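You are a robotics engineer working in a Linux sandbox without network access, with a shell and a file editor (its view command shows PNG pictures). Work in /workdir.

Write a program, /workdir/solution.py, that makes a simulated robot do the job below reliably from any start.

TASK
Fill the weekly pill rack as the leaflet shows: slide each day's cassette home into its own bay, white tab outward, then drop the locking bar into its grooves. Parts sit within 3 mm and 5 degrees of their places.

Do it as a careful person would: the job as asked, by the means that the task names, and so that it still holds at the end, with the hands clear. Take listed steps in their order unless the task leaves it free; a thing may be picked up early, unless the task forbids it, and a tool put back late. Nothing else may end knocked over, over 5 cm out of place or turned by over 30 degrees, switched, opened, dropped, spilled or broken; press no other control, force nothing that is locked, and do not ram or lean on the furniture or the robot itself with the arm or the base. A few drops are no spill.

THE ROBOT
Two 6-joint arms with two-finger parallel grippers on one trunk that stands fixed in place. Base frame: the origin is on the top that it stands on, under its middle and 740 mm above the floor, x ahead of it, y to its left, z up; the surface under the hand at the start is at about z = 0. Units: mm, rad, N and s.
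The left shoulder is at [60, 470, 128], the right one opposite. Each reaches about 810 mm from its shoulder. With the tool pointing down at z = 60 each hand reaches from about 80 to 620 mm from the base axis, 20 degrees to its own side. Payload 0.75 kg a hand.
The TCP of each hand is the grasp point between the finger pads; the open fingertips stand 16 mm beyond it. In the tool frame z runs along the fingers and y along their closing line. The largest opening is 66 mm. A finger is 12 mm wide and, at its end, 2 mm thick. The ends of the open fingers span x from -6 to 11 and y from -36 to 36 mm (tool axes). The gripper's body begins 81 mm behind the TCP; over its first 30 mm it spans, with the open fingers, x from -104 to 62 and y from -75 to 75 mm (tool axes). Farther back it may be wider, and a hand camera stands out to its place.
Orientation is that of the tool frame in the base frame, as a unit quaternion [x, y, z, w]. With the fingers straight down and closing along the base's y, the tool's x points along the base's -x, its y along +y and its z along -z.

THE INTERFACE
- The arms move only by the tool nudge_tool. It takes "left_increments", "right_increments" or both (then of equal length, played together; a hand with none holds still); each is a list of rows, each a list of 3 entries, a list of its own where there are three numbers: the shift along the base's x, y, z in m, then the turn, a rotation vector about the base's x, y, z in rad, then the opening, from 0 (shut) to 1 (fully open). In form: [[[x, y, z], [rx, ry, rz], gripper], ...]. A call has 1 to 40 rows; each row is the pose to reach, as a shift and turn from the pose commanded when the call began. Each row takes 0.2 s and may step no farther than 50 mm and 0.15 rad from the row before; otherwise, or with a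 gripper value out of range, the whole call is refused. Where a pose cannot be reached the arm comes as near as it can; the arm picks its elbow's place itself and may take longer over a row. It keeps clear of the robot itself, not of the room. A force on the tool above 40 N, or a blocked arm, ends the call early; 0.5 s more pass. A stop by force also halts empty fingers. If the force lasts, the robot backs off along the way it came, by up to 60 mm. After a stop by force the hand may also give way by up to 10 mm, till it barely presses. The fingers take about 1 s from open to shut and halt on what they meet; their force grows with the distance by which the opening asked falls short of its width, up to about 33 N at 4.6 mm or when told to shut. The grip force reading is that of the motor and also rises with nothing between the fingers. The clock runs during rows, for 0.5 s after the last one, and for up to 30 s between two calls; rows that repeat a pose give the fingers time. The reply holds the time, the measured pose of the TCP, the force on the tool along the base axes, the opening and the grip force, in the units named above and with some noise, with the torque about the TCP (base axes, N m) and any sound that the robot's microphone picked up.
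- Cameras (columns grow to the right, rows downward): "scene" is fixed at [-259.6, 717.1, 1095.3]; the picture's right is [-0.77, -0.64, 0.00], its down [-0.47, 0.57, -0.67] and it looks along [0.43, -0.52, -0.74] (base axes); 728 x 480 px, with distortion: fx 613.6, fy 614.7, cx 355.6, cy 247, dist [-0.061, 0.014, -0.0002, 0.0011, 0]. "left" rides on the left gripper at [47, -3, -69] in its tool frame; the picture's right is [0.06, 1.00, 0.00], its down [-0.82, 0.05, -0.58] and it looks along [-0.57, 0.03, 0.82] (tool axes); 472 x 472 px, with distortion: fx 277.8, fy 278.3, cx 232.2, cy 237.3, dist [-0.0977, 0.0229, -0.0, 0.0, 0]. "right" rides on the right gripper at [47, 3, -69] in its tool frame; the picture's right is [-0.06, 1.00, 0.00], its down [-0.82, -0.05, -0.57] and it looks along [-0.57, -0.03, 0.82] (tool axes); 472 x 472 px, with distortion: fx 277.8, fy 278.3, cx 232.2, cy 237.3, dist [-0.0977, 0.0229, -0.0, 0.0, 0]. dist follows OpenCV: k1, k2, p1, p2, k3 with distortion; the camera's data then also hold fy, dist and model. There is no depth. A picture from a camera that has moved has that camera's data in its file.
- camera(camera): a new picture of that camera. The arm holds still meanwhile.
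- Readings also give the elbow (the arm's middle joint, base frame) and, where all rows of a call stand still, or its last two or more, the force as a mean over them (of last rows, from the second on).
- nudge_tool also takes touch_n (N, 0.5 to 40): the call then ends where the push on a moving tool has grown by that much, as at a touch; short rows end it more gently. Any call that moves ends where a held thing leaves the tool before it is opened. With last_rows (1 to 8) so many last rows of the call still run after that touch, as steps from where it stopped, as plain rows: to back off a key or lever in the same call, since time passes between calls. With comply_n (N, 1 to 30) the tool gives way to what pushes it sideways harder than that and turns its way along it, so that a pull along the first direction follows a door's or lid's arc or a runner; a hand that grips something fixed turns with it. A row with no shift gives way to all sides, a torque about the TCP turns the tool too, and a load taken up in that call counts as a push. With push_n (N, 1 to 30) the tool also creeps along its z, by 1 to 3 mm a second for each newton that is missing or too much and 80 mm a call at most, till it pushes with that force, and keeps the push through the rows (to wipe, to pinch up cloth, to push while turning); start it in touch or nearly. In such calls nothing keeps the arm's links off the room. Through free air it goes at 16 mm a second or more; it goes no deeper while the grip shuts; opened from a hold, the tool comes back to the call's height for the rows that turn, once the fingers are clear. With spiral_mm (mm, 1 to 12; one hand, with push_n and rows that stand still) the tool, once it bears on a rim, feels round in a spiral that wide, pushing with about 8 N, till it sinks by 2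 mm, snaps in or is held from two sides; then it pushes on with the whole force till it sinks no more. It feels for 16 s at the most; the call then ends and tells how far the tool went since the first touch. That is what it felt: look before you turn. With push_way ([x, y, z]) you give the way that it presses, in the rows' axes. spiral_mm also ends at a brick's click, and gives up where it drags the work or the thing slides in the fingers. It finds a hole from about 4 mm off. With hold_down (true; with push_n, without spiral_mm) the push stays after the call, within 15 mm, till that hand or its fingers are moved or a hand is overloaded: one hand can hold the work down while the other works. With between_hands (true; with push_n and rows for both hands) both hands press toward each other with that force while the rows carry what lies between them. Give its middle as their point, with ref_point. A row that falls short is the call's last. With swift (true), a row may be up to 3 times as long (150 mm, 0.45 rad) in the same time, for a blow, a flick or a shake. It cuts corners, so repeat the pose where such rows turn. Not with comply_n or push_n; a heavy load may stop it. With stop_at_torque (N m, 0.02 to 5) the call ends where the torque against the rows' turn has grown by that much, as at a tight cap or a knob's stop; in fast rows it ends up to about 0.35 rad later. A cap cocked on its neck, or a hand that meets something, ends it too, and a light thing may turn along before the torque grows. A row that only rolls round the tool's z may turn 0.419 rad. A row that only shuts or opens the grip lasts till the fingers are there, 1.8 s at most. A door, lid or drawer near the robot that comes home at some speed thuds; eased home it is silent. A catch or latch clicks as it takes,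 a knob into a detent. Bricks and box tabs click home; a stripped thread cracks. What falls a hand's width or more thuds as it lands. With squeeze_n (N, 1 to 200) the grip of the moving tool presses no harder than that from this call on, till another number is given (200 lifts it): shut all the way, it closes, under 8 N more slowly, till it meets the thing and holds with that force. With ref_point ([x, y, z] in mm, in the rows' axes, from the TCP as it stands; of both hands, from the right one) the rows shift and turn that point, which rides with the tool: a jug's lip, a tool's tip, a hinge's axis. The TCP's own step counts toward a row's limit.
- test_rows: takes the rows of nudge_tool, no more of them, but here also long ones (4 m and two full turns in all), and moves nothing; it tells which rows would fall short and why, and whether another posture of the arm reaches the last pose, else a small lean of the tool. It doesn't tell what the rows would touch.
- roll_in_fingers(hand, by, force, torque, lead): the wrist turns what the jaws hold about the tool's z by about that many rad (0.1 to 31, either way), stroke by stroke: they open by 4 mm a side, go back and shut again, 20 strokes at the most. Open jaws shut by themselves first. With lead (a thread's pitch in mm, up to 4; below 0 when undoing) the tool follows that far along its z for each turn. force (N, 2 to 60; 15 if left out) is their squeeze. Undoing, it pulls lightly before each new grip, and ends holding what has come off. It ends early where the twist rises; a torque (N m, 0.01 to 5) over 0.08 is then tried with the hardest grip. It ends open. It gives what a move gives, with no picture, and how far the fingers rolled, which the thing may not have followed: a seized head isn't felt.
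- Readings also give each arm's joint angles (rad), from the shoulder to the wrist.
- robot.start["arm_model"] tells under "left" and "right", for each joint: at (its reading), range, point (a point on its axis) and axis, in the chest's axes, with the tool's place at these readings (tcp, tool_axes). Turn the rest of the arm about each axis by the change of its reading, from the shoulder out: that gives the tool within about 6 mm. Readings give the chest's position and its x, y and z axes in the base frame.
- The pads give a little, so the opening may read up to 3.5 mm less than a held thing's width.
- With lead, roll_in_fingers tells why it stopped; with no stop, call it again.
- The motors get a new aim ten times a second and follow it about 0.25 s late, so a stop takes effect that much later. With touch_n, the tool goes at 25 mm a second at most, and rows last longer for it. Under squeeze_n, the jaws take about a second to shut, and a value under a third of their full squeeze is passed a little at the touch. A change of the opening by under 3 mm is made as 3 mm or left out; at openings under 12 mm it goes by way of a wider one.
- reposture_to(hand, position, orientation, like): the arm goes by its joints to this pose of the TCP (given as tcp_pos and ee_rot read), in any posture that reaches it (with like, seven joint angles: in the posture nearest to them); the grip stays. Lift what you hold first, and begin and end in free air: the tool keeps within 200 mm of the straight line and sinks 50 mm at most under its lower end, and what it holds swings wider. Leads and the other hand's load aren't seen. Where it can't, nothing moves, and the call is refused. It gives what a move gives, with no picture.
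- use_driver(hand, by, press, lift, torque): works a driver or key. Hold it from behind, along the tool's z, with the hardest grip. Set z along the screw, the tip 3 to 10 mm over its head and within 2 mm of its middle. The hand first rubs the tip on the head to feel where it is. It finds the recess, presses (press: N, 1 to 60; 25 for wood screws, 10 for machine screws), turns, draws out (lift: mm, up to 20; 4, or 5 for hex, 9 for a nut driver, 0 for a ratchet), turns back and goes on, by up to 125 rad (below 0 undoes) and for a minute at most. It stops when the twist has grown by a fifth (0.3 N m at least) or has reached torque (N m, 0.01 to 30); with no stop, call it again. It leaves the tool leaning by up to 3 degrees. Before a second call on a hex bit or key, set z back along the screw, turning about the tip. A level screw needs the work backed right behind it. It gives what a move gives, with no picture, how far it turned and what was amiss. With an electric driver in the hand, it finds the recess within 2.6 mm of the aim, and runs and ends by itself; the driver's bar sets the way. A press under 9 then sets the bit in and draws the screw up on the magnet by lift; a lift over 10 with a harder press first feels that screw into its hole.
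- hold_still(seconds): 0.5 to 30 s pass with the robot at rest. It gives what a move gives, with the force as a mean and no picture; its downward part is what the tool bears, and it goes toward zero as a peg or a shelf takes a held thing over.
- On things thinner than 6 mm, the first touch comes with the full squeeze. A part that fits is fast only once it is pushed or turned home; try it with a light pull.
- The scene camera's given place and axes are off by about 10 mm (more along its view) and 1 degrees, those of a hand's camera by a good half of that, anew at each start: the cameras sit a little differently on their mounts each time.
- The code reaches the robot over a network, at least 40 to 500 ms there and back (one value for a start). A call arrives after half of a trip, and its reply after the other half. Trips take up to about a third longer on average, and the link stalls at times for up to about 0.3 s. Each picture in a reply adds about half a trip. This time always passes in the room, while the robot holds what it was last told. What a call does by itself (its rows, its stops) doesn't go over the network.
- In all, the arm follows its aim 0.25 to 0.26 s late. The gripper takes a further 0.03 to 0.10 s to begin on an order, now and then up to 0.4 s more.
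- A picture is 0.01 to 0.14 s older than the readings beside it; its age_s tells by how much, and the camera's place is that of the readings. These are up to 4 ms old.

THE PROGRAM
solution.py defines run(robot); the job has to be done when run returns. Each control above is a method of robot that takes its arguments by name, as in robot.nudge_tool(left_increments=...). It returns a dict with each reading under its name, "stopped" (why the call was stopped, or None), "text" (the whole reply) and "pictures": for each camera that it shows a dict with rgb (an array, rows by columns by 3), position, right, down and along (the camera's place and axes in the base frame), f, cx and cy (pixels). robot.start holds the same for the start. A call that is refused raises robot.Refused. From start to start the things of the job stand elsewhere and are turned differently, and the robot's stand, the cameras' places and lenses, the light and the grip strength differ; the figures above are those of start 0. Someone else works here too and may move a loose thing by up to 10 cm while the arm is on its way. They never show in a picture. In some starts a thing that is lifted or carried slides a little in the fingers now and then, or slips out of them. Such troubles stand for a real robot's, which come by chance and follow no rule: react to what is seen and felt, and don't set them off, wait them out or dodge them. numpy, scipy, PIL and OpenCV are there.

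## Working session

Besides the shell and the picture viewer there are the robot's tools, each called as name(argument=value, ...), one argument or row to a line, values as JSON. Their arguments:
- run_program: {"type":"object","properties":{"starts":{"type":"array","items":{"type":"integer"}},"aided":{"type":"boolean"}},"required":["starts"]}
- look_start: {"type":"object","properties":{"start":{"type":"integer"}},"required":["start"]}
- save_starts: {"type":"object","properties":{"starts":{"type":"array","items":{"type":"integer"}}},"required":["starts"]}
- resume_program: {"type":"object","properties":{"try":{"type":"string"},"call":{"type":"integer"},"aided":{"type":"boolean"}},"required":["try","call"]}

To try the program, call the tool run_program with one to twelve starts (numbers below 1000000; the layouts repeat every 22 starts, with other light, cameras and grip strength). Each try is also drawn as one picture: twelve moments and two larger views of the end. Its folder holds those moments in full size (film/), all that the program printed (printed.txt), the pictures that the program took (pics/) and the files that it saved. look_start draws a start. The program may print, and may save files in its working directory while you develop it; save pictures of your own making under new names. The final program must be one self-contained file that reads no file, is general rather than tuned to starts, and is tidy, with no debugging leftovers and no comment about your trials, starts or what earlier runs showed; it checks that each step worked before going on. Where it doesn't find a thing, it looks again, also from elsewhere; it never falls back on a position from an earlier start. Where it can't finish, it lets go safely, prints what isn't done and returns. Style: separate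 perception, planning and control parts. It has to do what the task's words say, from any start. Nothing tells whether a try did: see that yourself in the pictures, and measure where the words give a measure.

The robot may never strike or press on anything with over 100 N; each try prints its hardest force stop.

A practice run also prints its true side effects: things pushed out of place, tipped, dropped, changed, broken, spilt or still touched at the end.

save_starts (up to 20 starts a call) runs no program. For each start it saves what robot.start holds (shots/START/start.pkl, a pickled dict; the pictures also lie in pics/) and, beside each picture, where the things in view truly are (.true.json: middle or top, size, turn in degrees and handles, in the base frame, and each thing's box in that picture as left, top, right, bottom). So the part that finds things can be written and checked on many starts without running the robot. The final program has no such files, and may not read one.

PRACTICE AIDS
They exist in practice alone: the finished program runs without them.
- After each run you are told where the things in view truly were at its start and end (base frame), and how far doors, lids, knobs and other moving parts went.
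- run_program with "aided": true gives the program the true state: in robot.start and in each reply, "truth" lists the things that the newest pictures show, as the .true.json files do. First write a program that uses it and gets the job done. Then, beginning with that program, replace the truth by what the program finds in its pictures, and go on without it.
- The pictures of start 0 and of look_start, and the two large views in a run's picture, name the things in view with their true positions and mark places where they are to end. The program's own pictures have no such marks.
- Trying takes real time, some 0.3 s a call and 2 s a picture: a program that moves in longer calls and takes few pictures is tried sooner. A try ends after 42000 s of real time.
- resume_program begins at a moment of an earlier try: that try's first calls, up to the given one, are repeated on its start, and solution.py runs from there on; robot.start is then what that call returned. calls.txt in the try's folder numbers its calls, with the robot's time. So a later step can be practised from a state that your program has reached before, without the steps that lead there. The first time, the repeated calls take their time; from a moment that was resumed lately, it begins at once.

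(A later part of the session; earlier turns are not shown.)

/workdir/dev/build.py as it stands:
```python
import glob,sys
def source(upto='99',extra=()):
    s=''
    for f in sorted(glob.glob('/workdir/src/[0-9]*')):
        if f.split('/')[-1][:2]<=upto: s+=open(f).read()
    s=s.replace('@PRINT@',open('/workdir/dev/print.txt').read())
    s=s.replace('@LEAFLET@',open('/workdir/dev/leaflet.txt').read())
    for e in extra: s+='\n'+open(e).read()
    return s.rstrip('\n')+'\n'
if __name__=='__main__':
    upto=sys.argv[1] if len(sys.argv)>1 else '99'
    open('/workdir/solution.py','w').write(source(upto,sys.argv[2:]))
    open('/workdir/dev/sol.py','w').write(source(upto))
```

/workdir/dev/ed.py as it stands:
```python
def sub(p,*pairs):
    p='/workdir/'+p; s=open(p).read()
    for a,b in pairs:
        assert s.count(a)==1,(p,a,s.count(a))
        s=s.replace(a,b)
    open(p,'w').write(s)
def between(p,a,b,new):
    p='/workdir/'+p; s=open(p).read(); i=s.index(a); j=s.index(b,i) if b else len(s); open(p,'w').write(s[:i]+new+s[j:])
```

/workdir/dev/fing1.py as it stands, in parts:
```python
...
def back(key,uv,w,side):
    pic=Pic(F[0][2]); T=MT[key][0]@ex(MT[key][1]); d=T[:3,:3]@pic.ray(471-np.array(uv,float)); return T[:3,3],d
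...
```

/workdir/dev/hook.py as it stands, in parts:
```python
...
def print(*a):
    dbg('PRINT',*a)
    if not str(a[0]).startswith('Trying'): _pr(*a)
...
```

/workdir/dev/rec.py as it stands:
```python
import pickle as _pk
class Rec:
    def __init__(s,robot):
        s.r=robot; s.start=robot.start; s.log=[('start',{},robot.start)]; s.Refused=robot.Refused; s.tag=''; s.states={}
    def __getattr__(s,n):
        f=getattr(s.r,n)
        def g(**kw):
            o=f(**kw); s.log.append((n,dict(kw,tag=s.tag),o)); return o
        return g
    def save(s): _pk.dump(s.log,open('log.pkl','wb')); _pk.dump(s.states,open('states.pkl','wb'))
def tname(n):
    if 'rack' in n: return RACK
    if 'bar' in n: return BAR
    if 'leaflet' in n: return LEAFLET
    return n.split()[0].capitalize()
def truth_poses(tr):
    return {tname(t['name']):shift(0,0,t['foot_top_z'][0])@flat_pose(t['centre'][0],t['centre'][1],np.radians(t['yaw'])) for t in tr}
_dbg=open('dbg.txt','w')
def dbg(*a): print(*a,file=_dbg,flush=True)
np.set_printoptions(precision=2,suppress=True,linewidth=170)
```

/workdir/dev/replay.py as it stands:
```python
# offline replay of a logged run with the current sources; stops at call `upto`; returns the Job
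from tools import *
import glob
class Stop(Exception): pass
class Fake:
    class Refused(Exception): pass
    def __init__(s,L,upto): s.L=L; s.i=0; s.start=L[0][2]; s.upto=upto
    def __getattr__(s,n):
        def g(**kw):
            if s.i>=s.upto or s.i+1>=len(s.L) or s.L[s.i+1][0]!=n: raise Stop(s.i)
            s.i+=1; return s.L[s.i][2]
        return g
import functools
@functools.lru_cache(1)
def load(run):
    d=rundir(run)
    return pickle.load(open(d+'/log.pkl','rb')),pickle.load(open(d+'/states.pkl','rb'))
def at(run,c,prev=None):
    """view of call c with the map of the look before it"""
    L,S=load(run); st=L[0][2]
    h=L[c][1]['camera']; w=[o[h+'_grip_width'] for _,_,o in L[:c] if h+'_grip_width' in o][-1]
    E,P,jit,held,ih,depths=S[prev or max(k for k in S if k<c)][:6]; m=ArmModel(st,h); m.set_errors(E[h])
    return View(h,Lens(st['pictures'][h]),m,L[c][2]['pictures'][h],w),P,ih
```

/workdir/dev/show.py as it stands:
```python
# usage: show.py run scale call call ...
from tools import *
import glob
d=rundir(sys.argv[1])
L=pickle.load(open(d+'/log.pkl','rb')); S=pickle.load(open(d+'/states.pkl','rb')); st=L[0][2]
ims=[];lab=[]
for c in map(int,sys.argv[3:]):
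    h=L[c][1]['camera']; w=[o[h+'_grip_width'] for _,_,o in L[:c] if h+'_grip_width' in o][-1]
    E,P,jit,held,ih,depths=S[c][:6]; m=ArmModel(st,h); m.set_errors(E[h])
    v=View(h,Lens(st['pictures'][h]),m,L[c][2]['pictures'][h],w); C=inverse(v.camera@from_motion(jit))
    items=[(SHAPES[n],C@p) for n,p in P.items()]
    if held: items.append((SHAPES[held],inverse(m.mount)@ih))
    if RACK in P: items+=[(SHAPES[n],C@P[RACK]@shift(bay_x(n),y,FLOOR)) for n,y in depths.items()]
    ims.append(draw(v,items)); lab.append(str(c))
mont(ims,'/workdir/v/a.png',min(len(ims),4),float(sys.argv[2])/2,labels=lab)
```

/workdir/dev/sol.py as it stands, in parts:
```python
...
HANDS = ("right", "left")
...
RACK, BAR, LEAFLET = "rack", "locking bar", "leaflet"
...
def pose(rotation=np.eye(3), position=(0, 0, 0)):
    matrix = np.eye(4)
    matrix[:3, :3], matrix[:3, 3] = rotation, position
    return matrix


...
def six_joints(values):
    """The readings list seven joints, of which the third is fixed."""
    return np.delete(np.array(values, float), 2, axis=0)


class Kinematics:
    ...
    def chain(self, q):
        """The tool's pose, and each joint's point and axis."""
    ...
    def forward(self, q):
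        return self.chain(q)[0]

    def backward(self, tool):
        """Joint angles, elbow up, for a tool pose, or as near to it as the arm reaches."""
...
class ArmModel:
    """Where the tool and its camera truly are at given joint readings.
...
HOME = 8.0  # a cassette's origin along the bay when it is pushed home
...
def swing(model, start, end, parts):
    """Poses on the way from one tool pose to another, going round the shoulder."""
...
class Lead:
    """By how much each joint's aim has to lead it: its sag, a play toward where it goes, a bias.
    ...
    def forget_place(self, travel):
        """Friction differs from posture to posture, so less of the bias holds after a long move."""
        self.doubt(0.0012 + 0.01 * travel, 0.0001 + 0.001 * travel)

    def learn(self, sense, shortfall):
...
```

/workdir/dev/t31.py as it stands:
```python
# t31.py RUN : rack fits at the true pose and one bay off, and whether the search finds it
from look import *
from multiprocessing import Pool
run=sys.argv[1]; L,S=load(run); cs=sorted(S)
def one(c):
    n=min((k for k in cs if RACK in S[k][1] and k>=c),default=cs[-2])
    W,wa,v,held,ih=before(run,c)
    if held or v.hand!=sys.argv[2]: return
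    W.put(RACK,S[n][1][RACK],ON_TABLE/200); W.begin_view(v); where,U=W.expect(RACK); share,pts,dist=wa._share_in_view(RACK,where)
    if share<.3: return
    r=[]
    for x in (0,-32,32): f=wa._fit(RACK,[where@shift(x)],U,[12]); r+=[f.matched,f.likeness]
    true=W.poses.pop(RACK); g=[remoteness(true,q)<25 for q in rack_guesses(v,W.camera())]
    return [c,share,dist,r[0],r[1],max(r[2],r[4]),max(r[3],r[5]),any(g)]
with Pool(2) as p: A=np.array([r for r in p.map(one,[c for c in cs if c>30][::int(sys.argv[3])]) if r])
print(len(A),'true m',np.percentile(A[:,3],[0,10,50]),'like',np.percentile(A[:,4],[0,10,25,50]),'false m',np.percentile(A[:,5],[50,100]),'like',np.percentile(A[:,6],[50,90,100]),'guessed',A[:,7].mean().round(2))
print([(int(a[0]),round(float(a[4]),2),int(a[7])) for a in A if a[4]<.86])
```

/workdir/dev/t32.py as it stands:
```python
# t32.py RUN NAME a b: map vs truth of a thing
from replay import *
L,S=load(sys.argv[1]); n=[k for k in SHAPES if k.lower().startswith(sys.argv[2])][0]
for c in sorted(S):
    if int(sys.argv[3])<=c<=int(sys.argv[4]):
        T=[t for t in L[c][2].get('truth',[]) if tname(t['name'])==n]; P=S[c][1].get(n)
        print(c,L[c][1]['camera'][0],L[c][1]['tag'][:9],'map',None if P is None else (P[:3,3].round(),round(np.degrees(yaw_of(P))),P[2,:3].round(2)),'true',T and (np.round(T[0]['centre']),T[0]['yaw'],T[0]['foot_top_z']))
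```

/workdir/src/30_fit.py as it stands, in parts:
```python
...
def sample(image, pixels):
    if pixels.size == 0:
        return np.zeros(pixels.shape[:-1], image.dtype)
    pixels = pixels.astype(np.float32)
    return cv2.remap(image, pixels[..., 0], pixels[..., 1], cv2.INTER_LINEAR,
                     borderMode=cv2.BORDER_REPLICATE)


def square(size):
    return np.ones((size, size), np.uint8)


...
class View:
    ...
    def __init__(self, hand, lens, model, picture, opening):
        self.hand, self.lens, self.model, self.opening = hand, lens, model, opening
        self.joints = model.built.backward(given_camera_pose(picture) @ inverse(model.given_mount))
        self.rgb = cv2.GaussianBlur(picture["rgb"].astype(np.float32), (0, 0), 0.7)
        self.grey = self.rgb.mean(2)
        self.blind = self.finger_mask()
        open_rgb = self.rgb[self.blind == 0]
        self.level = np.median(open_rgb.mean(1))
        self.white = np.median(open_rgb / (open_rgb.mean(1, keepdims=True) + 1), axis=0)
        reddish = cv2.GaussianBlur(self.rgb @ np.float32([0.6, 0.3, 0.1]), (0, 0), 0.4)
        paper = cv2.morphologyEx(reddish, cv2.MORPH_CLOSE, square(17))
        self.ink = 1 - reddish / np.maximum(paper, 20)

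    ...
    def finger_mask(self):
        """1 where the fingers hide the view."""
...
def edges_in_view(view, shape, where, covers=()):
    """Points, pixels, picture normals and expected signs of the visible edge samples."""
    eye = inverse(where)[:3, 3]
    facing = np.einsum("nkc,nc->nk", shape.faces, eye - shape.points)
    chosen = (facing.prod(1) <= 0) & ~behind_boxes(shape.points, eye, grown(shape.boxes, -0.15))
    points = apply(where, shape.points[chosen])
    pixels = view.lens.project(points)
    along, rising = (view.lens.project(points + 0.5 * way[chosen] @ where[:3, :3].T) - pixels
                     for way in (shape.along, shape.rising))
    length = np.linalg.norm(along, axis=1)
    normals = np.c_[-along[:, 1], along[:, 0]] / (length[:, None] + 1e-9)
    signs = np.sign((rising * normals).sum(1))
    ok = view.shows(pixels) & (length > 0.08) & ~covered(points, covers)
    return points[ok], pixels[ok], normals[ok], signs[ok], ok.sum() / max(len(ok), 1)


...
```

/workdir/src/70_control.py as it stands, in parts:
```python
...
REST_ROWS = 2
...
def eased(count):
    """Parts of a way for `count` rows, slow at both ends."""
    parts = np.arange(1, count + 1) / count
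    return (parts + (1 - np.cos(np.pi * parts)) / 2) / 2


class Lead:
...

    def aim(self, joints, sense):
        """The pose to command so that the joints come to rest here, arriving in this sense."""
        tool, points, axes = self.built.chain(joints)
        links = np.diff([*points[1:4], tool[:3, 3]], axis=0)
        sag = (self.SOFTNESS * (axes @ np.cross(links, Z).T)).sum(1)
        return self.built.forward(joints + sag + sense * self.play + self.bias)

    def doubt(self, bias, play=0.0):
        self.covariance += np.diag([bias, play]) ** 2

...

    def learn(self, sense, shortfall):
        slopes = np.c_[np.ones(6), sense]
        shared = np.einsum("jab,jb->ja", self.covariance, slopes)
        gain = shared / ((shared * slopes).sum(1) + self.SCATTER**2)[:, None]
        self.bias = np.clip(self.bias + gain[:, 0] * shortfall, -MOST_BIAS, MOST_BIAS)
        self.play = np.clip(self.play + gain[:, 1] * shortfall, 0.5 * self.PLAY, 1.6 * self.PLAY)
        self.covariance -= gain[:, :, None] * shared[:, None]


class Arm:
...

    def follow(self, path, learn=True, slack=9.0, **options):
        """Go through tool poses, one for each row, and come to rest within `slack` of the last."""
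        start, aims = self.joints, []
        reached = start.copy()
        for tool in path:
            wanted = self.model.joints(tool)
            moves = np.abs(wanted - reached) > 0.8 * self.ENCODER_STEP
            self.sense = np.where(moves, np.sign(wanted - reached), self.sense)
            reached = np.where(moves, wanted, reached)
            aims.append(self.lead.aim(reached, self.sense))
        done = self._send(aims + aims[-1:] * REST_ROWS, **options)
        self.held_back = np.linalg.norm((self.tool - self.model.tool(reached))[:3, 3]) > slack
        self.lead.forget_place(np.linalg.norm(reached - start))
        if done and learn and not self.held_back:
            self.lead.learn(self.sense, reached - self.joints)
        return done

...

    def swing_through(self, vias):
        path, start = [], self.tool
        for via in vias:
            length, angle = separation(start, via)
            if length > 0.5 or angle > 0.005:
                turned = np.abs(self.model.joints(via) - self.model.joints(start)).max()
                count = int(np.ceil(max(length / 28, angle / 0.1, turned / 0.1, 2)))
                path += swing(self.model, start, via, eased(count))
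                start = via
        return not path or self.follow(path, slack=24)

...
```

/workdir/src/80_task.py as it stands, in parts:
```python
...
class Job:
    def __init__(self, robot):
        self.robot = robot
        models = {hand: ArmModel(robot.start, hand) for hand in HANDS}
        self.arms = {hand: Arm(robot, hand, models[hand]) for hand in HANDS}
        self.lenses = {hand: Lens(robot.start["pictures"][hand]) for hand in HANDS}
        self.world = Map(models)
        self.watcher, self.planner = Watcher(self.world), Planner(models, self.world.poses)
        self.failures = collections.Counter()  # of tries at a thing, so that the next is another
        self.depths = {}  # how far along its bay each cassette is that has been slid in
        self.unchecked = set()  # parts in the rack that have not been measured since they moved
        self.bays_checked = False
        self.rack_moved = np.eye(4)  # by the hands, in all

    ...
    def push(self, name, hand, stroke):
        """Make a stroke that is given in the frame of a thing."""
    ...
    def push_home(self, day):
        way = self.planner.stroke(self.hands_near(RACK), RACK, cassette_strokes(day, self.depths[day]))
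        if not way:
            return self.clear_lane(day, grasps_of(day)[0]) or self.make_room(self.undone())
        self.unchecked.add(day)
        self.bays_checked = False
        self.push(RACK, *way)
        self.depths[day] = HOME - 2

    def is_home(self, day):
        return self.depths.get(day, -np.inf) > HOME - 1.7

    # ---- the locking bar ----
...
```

```bash
cd /workdir/dev; grep -B1 'rack is not where it was call' ../runs/031_start75/dbg.txt | grep look | cut -c1-40; for c in 370 395 499 523; do python look.py 031.75 $c ih | grep -E 'rack|surpr' | head -3; done; python show.py 031.75 1.3 370 395 499 178; cat t10.py | head -20
```

```text
  look#370 r Sun slid [-0.1  0.3  0.3 12
  look#395 r Sun slid [ 0.   0.2  0.2 12
  look#499 r 
  look#523 r 
  rack r7 seen 0.17 m 0.32 like 0.77 [-0.  -0.6 -0.1 -4.2  1.3  6.9]
  rack r7 seen 0.16 m 0.35 like 0.82 [ 0.1  0.4 -0.3 -1.6 -2.4 -0.7]
  surprise 0.1
{'rack'}
  rack r6 seen 0.57 m 0.57 like 0.56 [ 0.4 -0.5 -0.9 -8.5 -5.3 -3.3]
  rack r10 seen 0.39 m 0.10 like 0.33 [ -1.4  -0.1   3.8  98.4  37.6 -94.1]
  rack r20 seen 0.39 m 0.09 like 0.32 [  -4.4    3.2    6.3  102.8   46.6 -110.5]
  rack r6 seen 0.57 m 0.55 like 0.44 [  0.4  -0.3  -1.7 -15.6 -10.4  -4.8]
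  rack r10 seen 0.40 m 0.05 like 0.25 [ -2.3   3.8   1.7  57.5  42.9 -58. ]
  rack r20 seen 0.38 m 0.14 like 0.33 [  -5.6   12.4   11.3  145.8   45.4 -109.9]
from replay import *
L,S=load(sys.argv[1]); a,b=int(sys.argv[2]),int(sys.argv[3]); st=L[0][2]
for c in range(a,b+1):
    n,kw,o=L[c]
    if n=='camera':
        T=truth_poses(o['truth']) if 'truth' in o else {}
        print(c,'cam',{k[:3]:(to_motion(inverse(T[RACK])@T[k])*[1,1,1,0,0,57.3])[[0,1,2,5]].round(1).tolist() for k in T if k!=RACK and RACK in T and np.linalg.norm((T[k]-T[RACK])[:2,3])<150}, T[RACK][:2,3] if RACK in T else ''); continue
    h='left' if 'left_increments' in kw else 'right'
    E,P,jit,held,ih,depths=S[max(k for k in S if k<c)][:6]; m=ArmModel(st,h); m.set_errors(E[h])
    t=inverse(P[RACK])@m.tool(six_joints(o[h+'_joint angles']))
    print(c,h[0],len(kw.get(h+'_increments',[])),'tip',apply(t,[[-1,0,16],[9,0,16]]).round(1).tolist(),'w',o[h+'_grip_width'],'F',o[h+'_ft_force'],o['stopped'],o['text'][o['text'].find('sound'):][:60] if 'sound' in o['text'] else '')
```

View /workdir/v/a.png

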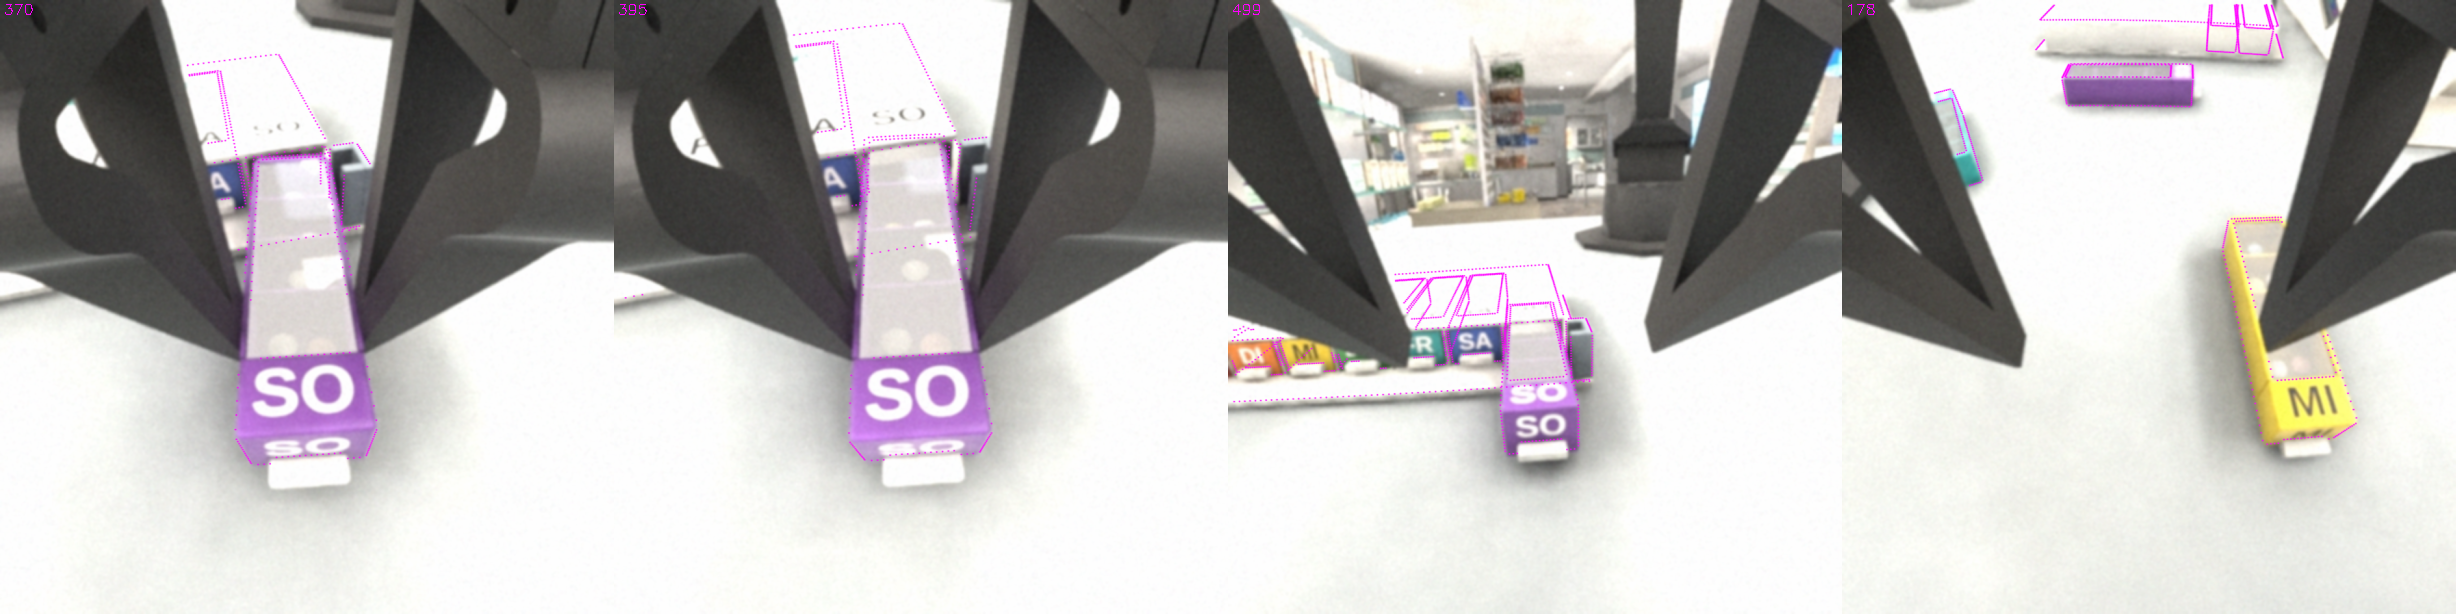

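```bash
cd /workdir/dev && cat > e1.py <<'E'
from ed import sub,between
sub('src/30_fit.py',
('''        self.blind = self.finger_mask()
''','''        self.blind = self.finger_mask()
        self.burnt = cv2.erode(np.uint8(self.grey > 244), square(5))  # no white edge shows there
'''),
('''    return points[ok], pixels[ok], normals[ok]''','''    if shape.printed:
        ok &= sample(view.burnt, pixels[None])[0] == 0
    return points[ok], pixels[ok], normals[ok]'''))
E
python e1.py; cd ..; python dev/build.py 99 dev/rec.py dev/hook.py; cd dev; for c in 370 395 499 523; do python look.py 031.75 $c ih | grep -E 'rack|surpr' | head -3; done;  for c in 190 943; do python look.py 025.75 $c ih | grep -E 'rack|surpr' | head -3; done; python t31.py 031.75 right 1;  python t32.py 031.75 wed 170 182 | sed 's/array//g' | cut -c1-130;  python t10.py 031.96 97 124 | cut -c1-150
```

```text
  rack r7 seen 0.10 m 0.54 like 0.77 [-0.  -0.6 -0.2 -4.3  1.   7.9]
  surprise 0.3
{'rack'}
  rack r7 seen 0.10 m 0.60 like 0.82 [ 0.1  0.4 -0.3 -1.6 -2.3 -0.5]
  surprise 0.1
{'rack'}
  rack r6 seen 0.45 m 0.72 like 0.56 [ 0.4 -0.5 -0.8 -8.4 -5.3 -3.3]
  surprise 1.7
{'rack'}
  rack r6 seen 0.44 m 0.71 like 0.44 [  0.4  -0.3  -1.7 -15.6 -10.4  -4.9]
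  surprise 5.5
{'rack'}
  rack r6 seen 0.06 m 0.79 like 0.84 [ 0.4 -0.4  0.3 -4.5 -3.5 -6.5]
  surprise 1.2
{'rack'}
  rack r7 seen 0.17 m 0.57 like 0.78 [-0.2 -0.  -0.4  3.6  1.8  1. ]
  surprise 0.6
{'rack'}
42 true m [0.29 0.45 0.72] like [0.01 0.04 0.12 0.54] false m [0.52 0.83] like [0.21 0.5  0.52] guessed 0.14
[(42, 0.7, 0), (44, 0.01, 0), (46, 0.53, 0), (48, 0.06, 0), (50, 0.21, 0), (52, 0.11, 0), (56, 0.04, 0), (87, 0.83, 0), (178, 0.01, 0), (180, 0.05, 0), (182, 0.15, 0), (200, 0.81, 1), (215, 0.8, 1), (237, 0.61, 0), (254, 0.82, 1), (310, 0.82, 0), (406, 0.68, 0), (408, 0.04, 0), (410, 0.59, 0), (412, 0.17, 0), (414, 0.33, 0), (416, 0.02, 0), (420, 0.26, 0), (436, 0.22, 0), (499, 0.55, 0), (501, 0.69, 0), (503, 0.27, 0), (505, 0.66, 0), (507, 0.05, 0), (509, 0.35, 0), (511, 0.04, 0), (515, 0.09, 0), (521, 0.79, 0), (523, 0.44, 0)]
175 r verify Tu map (([ 359., -570.,   -0.]), 8, ([0., 0., 1.])) true (([ 360., -565.,   11.]), 8.0, [0.0, 22.0])
178 r pick Wedn map (([ 414., -548.,   -0.]), 7, ([ 0., -0.,  1.])) true (([ 415., -542.,   11.]), 8.0, [0.0, 22.0])
180 r pick Wedn map (([ 437., -538.,    0.]), 6, ([0., 0., 1.])) true (([ 437., -533.,   11.]), 7.0, [0.0, 22.0])
182 r pick Wedn map (([ 437., -539.,    0.]), 7, ([0., 0., 1.])) true (([ 437., -533.,   11.]), 7.0, [0.0, 22.0])
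97 cam {'Mon': [-96.1, 7.3, 6.0, 0.0], 'Tue': [-63.9, -64.1, 6.0, 0.0]} [ 405. -121.]
98 l 14 tip [[-65.3, -126.7, 45.8], [-65.6, -135.0, 40.2]] w 66.1 F [2.6, -10.3, 0.0] None 
99 cam {'Mon': [-96.1, 7.3, 6.0, 0.0], 'Tue': [-63.9, -64.1, 6.0, 0.0]} [ 405. -121.]
100 l 3 tip [[-66.1, -126.2, 46.7], [-66.3, -134.5, 41.1]] w 0.0 F [-1.0, 5.6, -1.9] None 
101 l 4 tip [[-60.5, -125.1, 33.1], [-60.4, -133.4, 27.4]] w 0.0 F [0.6, 0.6, 2.3] None 
102 l 10 tip [[-65.0, -84.1, 68.0], [-64.9, -93.8, 65.5]] w 0.0 F [-3.1, 5.3, 1.4] None 
103 l 3 tip [[-66.1, -85.6, 63.6], [-66.0, -95.3, 61.2]] w 66.1 F [-7.3, 16.0, -2.4] None 
104 cam {'Mon': [-96.1, 7.3, 6.0, 0.0], 'Tue': [-63.9, -64.1, 6.0, 0.0]} [ 405. -121.]
105 l 10 tip [[-61.7, -127.8, 50.4], [-61.9, -136.0, 44.7]] w 66.1 F [2.3, -6.4, -0.1] None 
106 cam {'Mon': [-96.1, 7.3, 6.0, 0.0], 'Tue': [-63.9, -64.1, 6.0, 0.0]} [ 405. -121.]
107 l 3 tip [[-63.4, -127.0, 50.3], [-63.6, -135.2, 44.7]] w 0.0 F [0.0, -0.9, -0.8] None 
108 l 5 tip [[-58.2, -126.6, 35.5], [-58.1, -134.8, 29.8]] w 0.0 F [0.3, -2.2, 2.5] None 
109 l 10 tip [[-64.7, -82.9, 68.4], [-64.5, -92.6, 65.9]] w 0.0 F [-2.1, 5.8, 0.4] None 
110 l 3 tip [[-64.4, -83.5, 68.3], [-64.3, -93.2, 65.8]] w 66.1 F [0.2, -0.5, 1.1] None 
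111 cam {'Mon': [-96.1, 7.3, 6.0, 0.0], 'Tue': [-63.9, -64.1, 6.0, 0.0]} [ 405. -121.]
112 l 8 tip [[-61.9, -127.3, 52.9], [-62.0, -135.6, 47.4]] w 66.1 F [1.3, -4.6, -0.7] None 
113 cam {'Mon': [-96.1, 7.3, 6.0, 0.0], 'Tue': [-63.9, -64.1, 6.0, 0.0]} [ 405. -121.]
114 l 3 tip [[-63.9, -126.4, 50.9], [-64.0, -134.7, 45.3]] w 0.3 F [1.7, -5.1, -1.5] None 
115 l 5 tip [[-60.5, -124.8, 34.0], [-60.4, -133.0, 28.2]] w 0.3 F [0.1, -0.6, 2.4] None 
116 l 10 tip [[-62.8, -86.0, 67.6], [-62.7, -95.6, 65.1]] w 0.3 F [-1.8, 3.1, 1.6] None 
117 l 3 tip [[-62.2, -86.6, 66.3], [-62.1, -96.3, 63.8]] w 66.1 F [-1.7, 4.3, 0.4] None 
118 cam {'Mon': [-96.1, 7.3, 6.0, 0.0], 'Tue': [-63.9, -64.1, 6.0, 0.0]} [ 405. -121.]
119 l 10 tip [[-63.1, -125.4, 54.8], [-63.2, -133.7, 49.2]] w 66.1 F [2.3, -8.7, 1.6] None 
120 cam {'Mon': [-96.1, 7.3, 6.0, 0.0], 'Tue': [-63.9, -64.1, 6.0, 0.0]} [ 405. -121.]
121 l 3 tip [[-65.0, -125.4, 53.4], [-65.2, -133.7, 47.8]] w 0.0 F [-1.3, 6.6, -1.1] None 
122 l 5 tip [[-60.4, -124.3, 30.8], [-60.4, -132.5, 25.2]] w 0.0 F [0.5, -3.1, 2.7] None 
123 l 4 tip [[-61.9, -125.3, 23.9], [-61.9, -133.5, 18.3]] w 0.0 F [0.9, -1.7, 3.2] None 
124 l 4 tip [[-63.9, -124.6, 20.8], [-63.8, -132.9, 15.2]] w 0.0 F [-1.6, 12.5, 0.4] None 
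```

```bash
cd /workdir/dev && cat > t39.py <<'E'
import glob,re,numpy as np,sys
for d in sorted(sum((glob.glob('/workdir/runs/%s_*'%r) for r in sys.argv[1:]),[])):
    T=open(d+'/dbg.txt').read(); s=d.split('start')[1]
    for h in 'rl':
        M=np.array([[float(x) for x in m.split()] for m in re.findall(r'swing %s .*? miss \[(.*?)\]'%h,T)]); n=np.linalg.norm(M,axis=1); n=n[n<17]
        s+=' %s%.1f/%.0f/%.0f'%(h,np.median(n),np.percentile(n,90),n.max())
    print(s,end=' | ')
E
python t39.py 022 024 031; grep 'swing l' ../runs/031_start96/dbg.txt | sed 's/.*miss//; s/\] \[.*//' | tr -s ' ' | tr '\n' ']'
```

```text
46 r1.9/3/5 l1.9/4/4 | 48 r2.7/6/9 l2.1/5/6 | 49 r3.7/5/14 l2.7/5/9 | 52 r1.7/3/7 l1.6/4/4 | 53 r1.8/5/12 l2.2/5/10 | 54 r2.6/7/13 l2.2/4/9 | 55 r2.2/4/5 l2.1/4/6 | 56 r1.9/4/8 l2.5/5/6 | 57 r2.4/4/7 l2.4/4/5 | 59 r2.3/4/8 l2.6/4/7 | 70 r2.1/4/8 l2.1/5/9 | 71 r2.5/5/8 l2.0/4/7 | 72 r2.3/5/9 l2.6/5/6 | 73 r1.9/3/11 l2.3/5/6 | 74 r2.0/3/12 l2.0/5/6 | 75 r2.1/5/7 l2.0/3/4 | 76 r1.7/5/13 l2.4/5/7 | 77 r1.8/4/12 l1.9/4/5 | 78 r1.9/4/6 l1.4/3/3 | 79 r2.8/6/9 l2.1/5/9 | 80 r2.5/5/12 l2.1/5/6 | 81 r2.5/4/10 l2.5/4/6 | 75 r2.6/5/9 l2.9/5/6 | 88 r2.1/5/14 l2.1/5/9 | 89 r1.8/3/11 l2.7/4/9 | 90 r2.0/4/5 l2.0/3/4 | 91 r1.9/4/5 l2.2/4/6 | 92 r2.0/4/8 l1.9/4/7 | 93 r3.0/5/8 l2.9/5/8 | 94 r1.9/4/14 l1.9/3/4 | 95 r2.2/5/11 l1.7/3/3 | 96 r1.7/3/7 l3.3/9/15 | 97 r2.6/6/10 l3.2/7/8 | 98 r2.5/5/16 l2.8/6/11 |  [ 0.3 -0.6 -0.5] [ 1.8 0.7 -0.7] [-1.5 1.2 0.9] [-0. -0.6 0.1] [ 0.3 0.4 -1.2] [ 0.2 -1.4 0.8] [-1. -0.9 0.2] [-0.5 -0.7 -0.2] [-2.4 0.7 1.1] [ -1.1 3.1 -15.1] [1. 1.1 8.8] [ -1.8 -0.4 -10.7] [2.2 0.8 9.2] [-1.2 -0.2 -8. ] [-0.9 -1. 8.3] [ 0.5 0.9 -6.2] [-0.7 1. -1.9] [ 2.6 0.9 -2.1] [-0.7 1.5 6.3] [ 0.3 -0.7 -5.5] [0.2 0. 1.8] [ 3.1 -0.1 -4. ] [ 1.3 -3.1 2.5] [2.7 0.9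 0. ] [ 0.3 -2. 2.5] [ 0.7 -3.2 -1.6]
```

```bash
cd /workdir/dev && cat > t40.py <<'E'
# leads at rest, from logs -> leads.pkl
from replay import *
from multiprocessing import Pool
def one(d):
    L=pickle.load(open(d+'/log.pkl','rb')); st=L[0][2]; out={}
    for h in HANDS:
        m=ArmModel(st,h); K=m.built; ld=Lead(K); q=six_joints(st[h+'_joint angles']); aim=ld.aim(q,0*q); R=[]; sense=np.zeros(6); qc=K.backward(aim)
        for c,(n,kw,o) in enumerate(L):
            rows=kw.get(h+'_increments')
            if not rows: continue
            q0=q; q=six_joints(o[h+'_joint angles']); moved=False
            for r in rows:
                p=pose(Rotation.from_rotvec(r[1]).as_matrix()@aim[:3,:3],aim[:3,3]+1000*np.array(r[0])); n_=K.backward(p); d_=n_-qc; sense=np.where(abs(d_)>.0011,np.sign(d_),sense); qc=n_; moved|=abs(d_).max()>1e-6
            aim=p
            if o['stopped'] or 'out of reach' in o['text']: aim=ld.aim(q,0*q); qc=K.backward(aim); continue
            sag=K.backward(ld.aim(q,0*q))-q
            if moved: R.append((c,kw['tag'][:5],q,q0,sag,sense,qc-q-sag,K.forward(q)[2,3]))
        out[h]=R
    return d.split('/')[-1],out
with Pool(2) as p: D=dict(p.map(one,sorted(sum((glob.glob('/workdir/runs/%s_*'%r) for r in sys.argv[1:]),[]))))
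pickle.dump(D,open('leads.pkl','wb'))
E
python t40.py 022 024 031; cat > t41.py <<'E'
import pickle,numpy as np
np.set_printoptions(precision=1,suppress=True,linewidth=170)
D=pickle.load(open('leads.pkl','rb')); A=[]
for k,v in D.items():
    for h,R in v.items():
        sag,sense,lead=(np.array([r[i] for r in R]) for i in (4,5,6)); mv=np.array([abs(r[2]-r[3])>.003 for r in R]); row=[]
        for j in (1,2):
            for lo,hi in (((-1,.012),(.012,.02),(.02,.025),(.025,1)) if j==1 else ((-1,.008),(.008,1))):
                s=mv[:,j]&(abs(sag[:,j])>lo)&(abs(sag[:,j])<hi); a,b=lead[s&(sense[:,j]>0),j],lead[s&(sense[:,j]<0),j]
                row+=[500*(np.median(a)-np.median(b)) if min(len(a),len(b))>1 else np.nan]
        A.append(row)
        if k.endswith(('96','77','98')): print(k,h,np.array(row))
print(np.nanpercentile(A,[0,10,50,90,100],axis=0),np.isfinite(A).sum(0))
E
python t41.py
```

```text
024_start77 right [ 4.7 10.8 13.6  nan  7.5  7.2]
024_start77 left [ 6.  12.2 13.7  nan  nan  7.3]
031_start96 right [ 7.1 11.  13.7 14.5  6.5  5.9]
031_start96 left [7.  6.7 nan 6.  8.5 4.9]
031_start98 right [ 5.9  7.8 11.3  nan  7.3  7.2]
031_start98 left [ 3.3 11.5 13.4  7.8  nan  7.2]
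[[ 3.1  6.7  9.4  5.5  5.   3.7]
 [ 4.7  8.8 11.3  6.9  5.8  5.5]
 [ 6.2 10.8 13.  12.4  7.3  7. ]
 [ 7.6 12.2 14.4 15.3  8.8  7.8]
 [ 9.4 13.8 16.4 17.7 10.6 10.7]] [56 63 62 16 46 68]
```

```bash
cd /workdir/dev && python - <<'E'
import pickle,numpy as np
np.set_printoptions(precision=0,suppress=True,linewidth=170)
D=pickle.load(open('leads.pkl','rb'))
for c,tag,q,q0,sag,sense,lead,z in D['031_start96']['left']:
    if 80<c<130: print(c,tag,'q',q[[1,2,4]]*100,'dq',(q-q0)[[1,2,4]]*1e3,'sag',sag[[1,2]]*1e3,sense[[1,2,4]],'lead',lead[[1,2,4]]*1e3)
E
```

```text
81 pick  q [ -4. 235.  80.] dq [ 126.   70. -188.] sag [-9. -7.] [ 1.  1. -1.] lead [ 9.  6. -0.]
82 pick  q [ -3. 236.  78.] dq [  9.   9. -18.] sag [-9. -7.] [ 1.  1. -1.] lead [7. 4. 6.]
84 pick  q [-12. 232.  92.] dq [-93. -47. 139.] sag [-9. -8.] [-1. -1.  1.] lead [ -5. -15.  10.]
85 slide q [ 83.  80. 150.] dq [  945. -1511.   581.] sag [-24. -10.] [ 1.  1. -1.] lead [14. -4.  3.]
87 slide q [ 86.  86. 141.] dq [ 29.  52. -90.] sag [-25. -10.] [ 1.  1. -1.] lead [10. 13. -7.]
88 slide q [ 87.  84. 141.] dq [ 16. -12.  -6.] sag [-25. -10.] [ 1. -1. -1.] lead [10. -5. -4.]
89 slide q [ 87.  85. 141.] dq [ 2.  3. -1.] sag [-25. -10.] [ 1.  1. -1.] lead [ 9. 11. -2.]
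91 slide q [ 90.  80. 144.] dq [ 29. -52.  29.] sag [-25. -10.] [ 1. -1.  1.] lead [ 7.  1. -7.]
93 slide q [104.  54. 155.] dq [ 135. -257.  117.] sag [-26. -10.] [ 1. -1.  1.] lead [ 16. -13.   4.]
95 slide q [106.  30. 177.] dq [  18. -244.  217.] sag [-44.  27.] [-1. -1.  1.] lead [ 9.  0. -9.]
98 push_ q [ 74. 112. 122.] dq [-324.  799. -530.] sag [-23. -10.] [ 1.  1. -1.] lead [-3.  2.  3.]
101 push_ q [ 75. 115. 116.] dq [ 10.  32. -69.] sag [-24. -10.] [ 1.  1. -1.] lead [14.  5.  0.]
102 verif q [ 82.  78. 141.] dq [  75. -365.  253.] sag [-25. -10.] [ 1.  1. -1.] lead [14.  3. -4.]
105 push_ q [ 73. 111. 123.] dq [ -96.  328. -194.] sag [-23. -10.] [ 1.  1. -1.] lead [-4. -0.  4.]
108 push_ q [ 74. 114. 116.] dq [ 12.  31. -66.] sag [-24. -10.] [ 1.  1. -1.] lead [12. 10. -1.]
109 verif q [ 82.  79. 141.] dq [  74. -356.  246.] sag [-25. -10.] [ 1.  1. -1.] lead [10.  4. -3.]
112 push_ q [ 73. 110. 123.] dq [ -89.  318. -178.] sag [-23. -10.] [ 1.  1. -1.] lead [-5.  8. -2.]
115 push_ q [ 74. 115. 116.] dq [ 15.  36. -65.] sag [-24. -10.] [ 1.  1. -1.] lead [10. 12. -6.]
116 verif q [ 82.  79. 140.] dq [  72. -356.  239.] sag [-25. -10.] [ 1.  1. -1.] lead [10.  7. -2.]
119 push_ q [ 73. 110. 123.] dq [ -91.  311. -167.] sag [-23. -10.] [ 1.  1. -1.] lead [-2.  7. -3.]
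122 push_ q [ 75. 114. 117.] dq [ 26.  33. -71.] sag [-24. -10.] [ 1.  1. -1.] lead [ 5. 17. -9.]
123 push_ q [ 76. 116. 115.] dq [  2.  19. -18.] sag [-24.  -9.] [ 1.  1. -1.] lead [12.  7.  0.]
124 push_ q [ 76. 116. 116.] dq [ 7. -1.  7.] sag [-24.  -9.] [ 1. -1.  1.] lead [10. -7. -3.]
125 push_ q [ 76. 115. 116.] dq [ 0. -7.  2.] sag [-24.  -9.] [ 1. -1.  1.] lead [11. -4. -5.]
126 push_ q [ 85.  98. 114.] dq [  89. -170.  -17.] sag [-25. -10.] [ 1. -1. -1.] lead [12. -1. -8.]
127 push_ q [ 86.  98. 114.] dq [ 8. -7. -4.] sag [-25. -10.] [ 1. -1. -1.] lead [11. -3. -7.]
128 push_ q [ 81.  97. 121.] dq [-48. -10.  77.] sag [-25. -10.] [-1. -1.  1.] lead [-18.  -6.  -3.]
129 verif q [ 83.  80. 140.] dq [  17. -162.  183.] sag [-25. -10.] [ 1.  1. -1.] lead [15. -1.  0.]
```

```bash
cd /workdir/dev && sed -i 's/q0=q; q=six_joints/Q=[qc]; q0=q; q=six_joints/; s/sense); qc=n_;/sense); qc=n_; Q.append(qc);/; s/K.forward(q)\[2,3\]))/K.forward(q)[2,3],np.array(Q)))/' t40.py && python t40.py 024 031 && cat > t42.py <<'E'
import pickle,numpy as np
np.set_printoptions(precision=1,suppress=True,linewidth=170)
D=pickle.load(open('leads.pkl','rb'))
for j in (0,1,2):
    A=[]
    for k,v in D.items():
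        for h,R in v.items():
            for c,tag,q,q0,sag,sense,lead,z,Q in R:
                if z<55 or q[2]<.5 or not sense[j]: continue
                d=np.diff(Q[:,j])*sense[j]; back=np.nonzero(d<-.0011)[0]; p=(.005,.003+.45*abs(sag[1]),.0072)[j]
                i=back[-1] if len(back) else -1
                A.append((d[i+1:].sum()-2*p*(i>=0),-d[max(i-1,0):i+1].sum(),(lead[j]*sense[j]-p)))
    A=np.array(A)*1e3; print('joint',j)
    for lo,hi in ((-1,.1),(.1,15),(15,40),(40,999)):
        print(' speed',lo,hi,end=': ')
        for a,b in ((-99,10),(10,25),(25,50),(50,100),(100,9999)):
            s=(A[:,1]>lo)&(A[:,1]<=hi)&(A[:,0]>a)&(A[:,0]<=b); print('%5.1f±%3.1f(%d)'%(np.median(A[s,2]),A[s,2].std(),s.sum()) if s.any() else '-',end=' ')
        print()
E
python t42.py
```

```text
joint 0
 speed -1 0.1:  -1.0±3.0(707)   0.3±2.7(101)  -0.2±2.4(291)  -0.7±2.3(250)  -0.0±4.5(1148) 
 speed 0.1 15:  -0.1±2.7(10) -   1.2±0.0(1)   0.3±3.0(8)  -0.7±3.4(74) 
 speed 15 40:  -3.8±3.2(5)  -1.0±4.7(6)   1.5±0.7(2)   1.4±1.6(7)  -2.7±2.4(9) 
 speed 40 999:  -4.5±3.8(2)  -3.4±4.1(3)  -1.1±1.5(6)  -1.1±1.4(12)  -0.8±2.0(26) 
joint 1
 speed -1 0.1:  -1.2±4.5(208)  -0.6±5.8(62)   1.7±5.1(73)   3.8±4.6(324)   2.6±5.5(1027) 
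 speed 0.1 15:  -4.6±6.2(41)  -3.6±2.7(42)  -3.2±2.7(15)  -0.5±4.2(39)  -2.8±5.3(63) 
 speed 15 40:  -1.8±5.0(42)  -2.4±3.8(103)  -3.2±3.7(35)  -1.4±4.1(43)  -2.2±5.2(169) 
 speed 40 999:  -9.6±5.9(156)  -3.7±4.2(132)  -3.3±4.3(21)  -4.1±4.0(13)  -3.5±4.3(60) 
joint 2
 speed -1 0.1:  -0.8±4.5(158)  -0.5±4.7(103)   1.0±5.1(71)   1.3±5.0(376)  -1.0±7.6(710) 
 speed 0.1 15:  -1.0±3.7(66)  -0.2±5.0(26)  -3.6±4.6(11)   1.6±4.0(6)  -0.6±4.5(89) 
 speed 15 40:  -2.1±4.4(55)  -0.5±4.1(134)  -1.0±5.4(27)  -0.0±5.7(32)  -1.3±5.4(318) 
 speed 40 999:  -6.0±4.5(66)  -2.9±8.8(279)  -1.3±11.2(56)   1.7±5.9(11)  -0.4±5.1(74) 
```

```bash
cd /workdir/dev && cat > t43.py <<'E'
import pickle,numpy as np
from sol import *
D=pickle.load(open('leads.pkl','rb'))
for a,b in ((1,0),(.5,30),(.28,43),(.1,53)):
    E=[]
    for k,v in D.items():
        for h,R in v.items():
            ld=Lead(None)
            for c,tag,q,q0,sag,sense,lead,z,Q in R:
                d=np.diff(Q[:,1])*sense[1]; back=np.nonzero(d<-.0011)[0]; i=back[-1] if len(back) else -1
                ld.forget_place(np.linalg.norm(q-q0))
                if (z<55 and tag!='pick ') or q[2]<.5 or -d[max(i-1,0):i+1].sum()>.03: continue
                s=sense.copy(); s[1]*=a+b*abs(sag[1]); e=lead-s*ld.play-ld.bias; E.append(e[1]); ld.learn(s,e)
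    print(a,b,(np.percentile(np.abs(E),[50,90,99])*1e3).round(1))
E
python t43.py
```

```text
1 0 [ 3.1  9.4 17.6]
0.5 30 [ 2.5  6.9 12.8]
0.28 43 [ 2.6  6.8 12.9]
0.1 53 [ 2.7  7.4 13.9]
```

```bash
cd /workdir/dev && cat > e1.py <<'E'
from ed import sub,between
between('src/70_control.py','    def aim(self','    def doubt','''    def _strain(self, joints, sense):
        """Each joint's sag, and its signed friction, which in the shoulder grows with the load."""
        tool, points, axes = self.built.chain(joints)
        links = np.diff([*points[1:4], tool[:3, 3]], axis=0)
        sag = (self.SOFTNESS * (axes @ np.cross(links, Z).T)).sum(1)
        return sag, sense * (1, 0.4 + 36 * abs(sag[1]), 1, 1, 1, 1)

    def aim(self, joints, sense):
        """The pose to command so that the joints come to rest here, arriving in this sense."""
        sag, friction = self._strain(joints, sense)
        return self.built.forward(joints + sag + friction * self.play + self.bias)

''')
sub('src/70_control.py',
('''    def learn(self, sense, shortfall):
        slopes = np.c_[np.ones(6), sense]
''','''    def learn(self, joints, sense, shortfall):
        slopes = np.c_[np.ones(6), self._strain(joints, sense)[1]]
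'''),
('self.lead.learn(self.sense, reached - self.joints)','self.lead.learn(reached, self.sense, reached - self.joints)'),
('slack=9.0','slack=12.0'),
('''                path += swing(self.model, start, via, eased(count))
''','''                path += path[-1:] * REST_ROWS + swing(self.model, start, via, eased(count))
'''),
('''    def swing_through(self, vias):
''','''    def swing_through(self, vias):
        """Swing from pose to pose, letting the joints catch up at each."""
'''))
E
python e1.py; cd ..; python dev/build.py 99 dev/rec.py dev/hook.py; grep -A75 'push_home Sunday' runs/031_start91/dbg.txt | grep -E 'depth|push_home' | awk '{printf "%s %s; ", substr($2,1,3) substr($3,1,($1==">")*3), ($1==">")?"":$3}'; echo; for d in runs/031_*; do grep -A200 'push_home Sunday' $d/dbg.txt | grep depth | awk '{printf "%s ", $3}' | cut -c1-50; done; cd dev;  python t10.py 031.91 300 345 | grep cam | sed -n '3p;$p' | cut -c1-330
```

```text
pusSun ; Sun 6.9; Mon 6.3; Tue 6.2; pusTue ; Tue 7.0; Wed 7.0; Thu 6.9; Fri 7.0; Sat 6.9; Sun 6.9; Mon 6.3; pusMon ; Mon 7.3; Tue 7.1; Wed 6.9; Thu 6.9; Fri 6.9; Sat 7.0; 
-66.3 
7.0 7.0 7.0 6.8 6.9 6.9 6.9 7.0 
7.0 6.9 7.0 7.0 6.3 7.0 7.0 7.0 
6.9 6.8 6.8 6.8 6.8 7.0 6.8 6.9 
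6.9 6.3 6.2 7.0 7.0 6.9 7.0 6.9 6.9 6.3 7.3 7.1 6.
7.1 6.8 6.7 6.9 7.0 6.8 7.0 7.0 
7.1 7.0 6.9 7.2 7.1 7.0 7.0 7.1 
6.9 6.8 6.8 7.0 7.0 6.9 6.9 7.1 
7.1 7.0 7.0 7.1 7.2 7.1 7.0 7.0 
7.1 6.9 6.9 7.0 7.0 7.0 7.1 7.3 
7.0 6.8 6.7 7.0 6.9 6.9 6.9 6.9 
7.1 6.9 6.9 7.1 7.0 6.9 6.9 7.1 
311 cam {'Mon': [-95.7, 7.4, 6.0, 1.0], 'Tue': [-63.7, 6.6, 6.0, 1.0], 'Wed': [-31.4, 7.8, 6.0, 0.0], 'Thu': [0.7, 8.0, 6.0, 0.0], 'Fri': [32.8, 8.2, 6.0, 0.0], 'Sat': [65.0, 8.4, 6.0, 0.0], 'Sun': [97.1, 8.6, 6.0, 0.0]} [348. -93.]
337 cam {'Mon': [-95.8, 6.4, 6.0, 0.0], 'Tue': [-64.6, 7.7, 6.0, 0.0], 'Wed': [-31.4, 7.8, 6.0, 0.0], 'Thu': [0.6, 7.0, 6.0, 0.0], 'Fri': [32.7, 7.2, 6.0, 0.0], 'Sat': [64.9, 7.4, 6.0, 0.0], 'Sun': [97.0, 7.6, 6.0, 0.0]} [349. -93.]
```

```bash
cd /workdir/dev && cat > e1.py <<'E'
from ed import sub,between
sub('src/80_task.py',
('''        self.unchecked = set()''','''        self.pushes = collections.Counter()  # that a cassette was given when it seemed nearly home
        self.unchecked = set()'''),
('''        self.push(RACK, *way)
        self.depths[day] = HOME - 2
''','''        self.push(RACK, *way)
        self.pushes[day] += self.depths[day] > HOME - 3
        self.depths[day] = HOME - 2
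'''),
('''        return self.depths.get(day, -np.inf) > HOME - 1.7
''','''        """A cassette that seems a little short is pushed once more, and then believed."""
        return self.depths.get(day, -np.inf) > HOME - (2.8 if self.pushes[day] else 1.7)
'''))
sub('src/80_task.py',
('''        self.pushes = collections.Counter()  # that a cassette was given when it seemed nearly home
''','''        self.pressed = set()  # cassettes that were pushed again when they were nearly home
'''),
('''        self.pushes[day] += self.depths[day] > HOME - 3
''','''        if self.depths[day] > HOME - 3:
            self.pressed.add(day)
'''),
('2.8 if self.pushes[day] else','2.8 if day in self.pressed else'))
E
python e1.py; cd ..; python dev/build.py 99 dev/rec.py dev/hook.py
```

```text
(no output)
```

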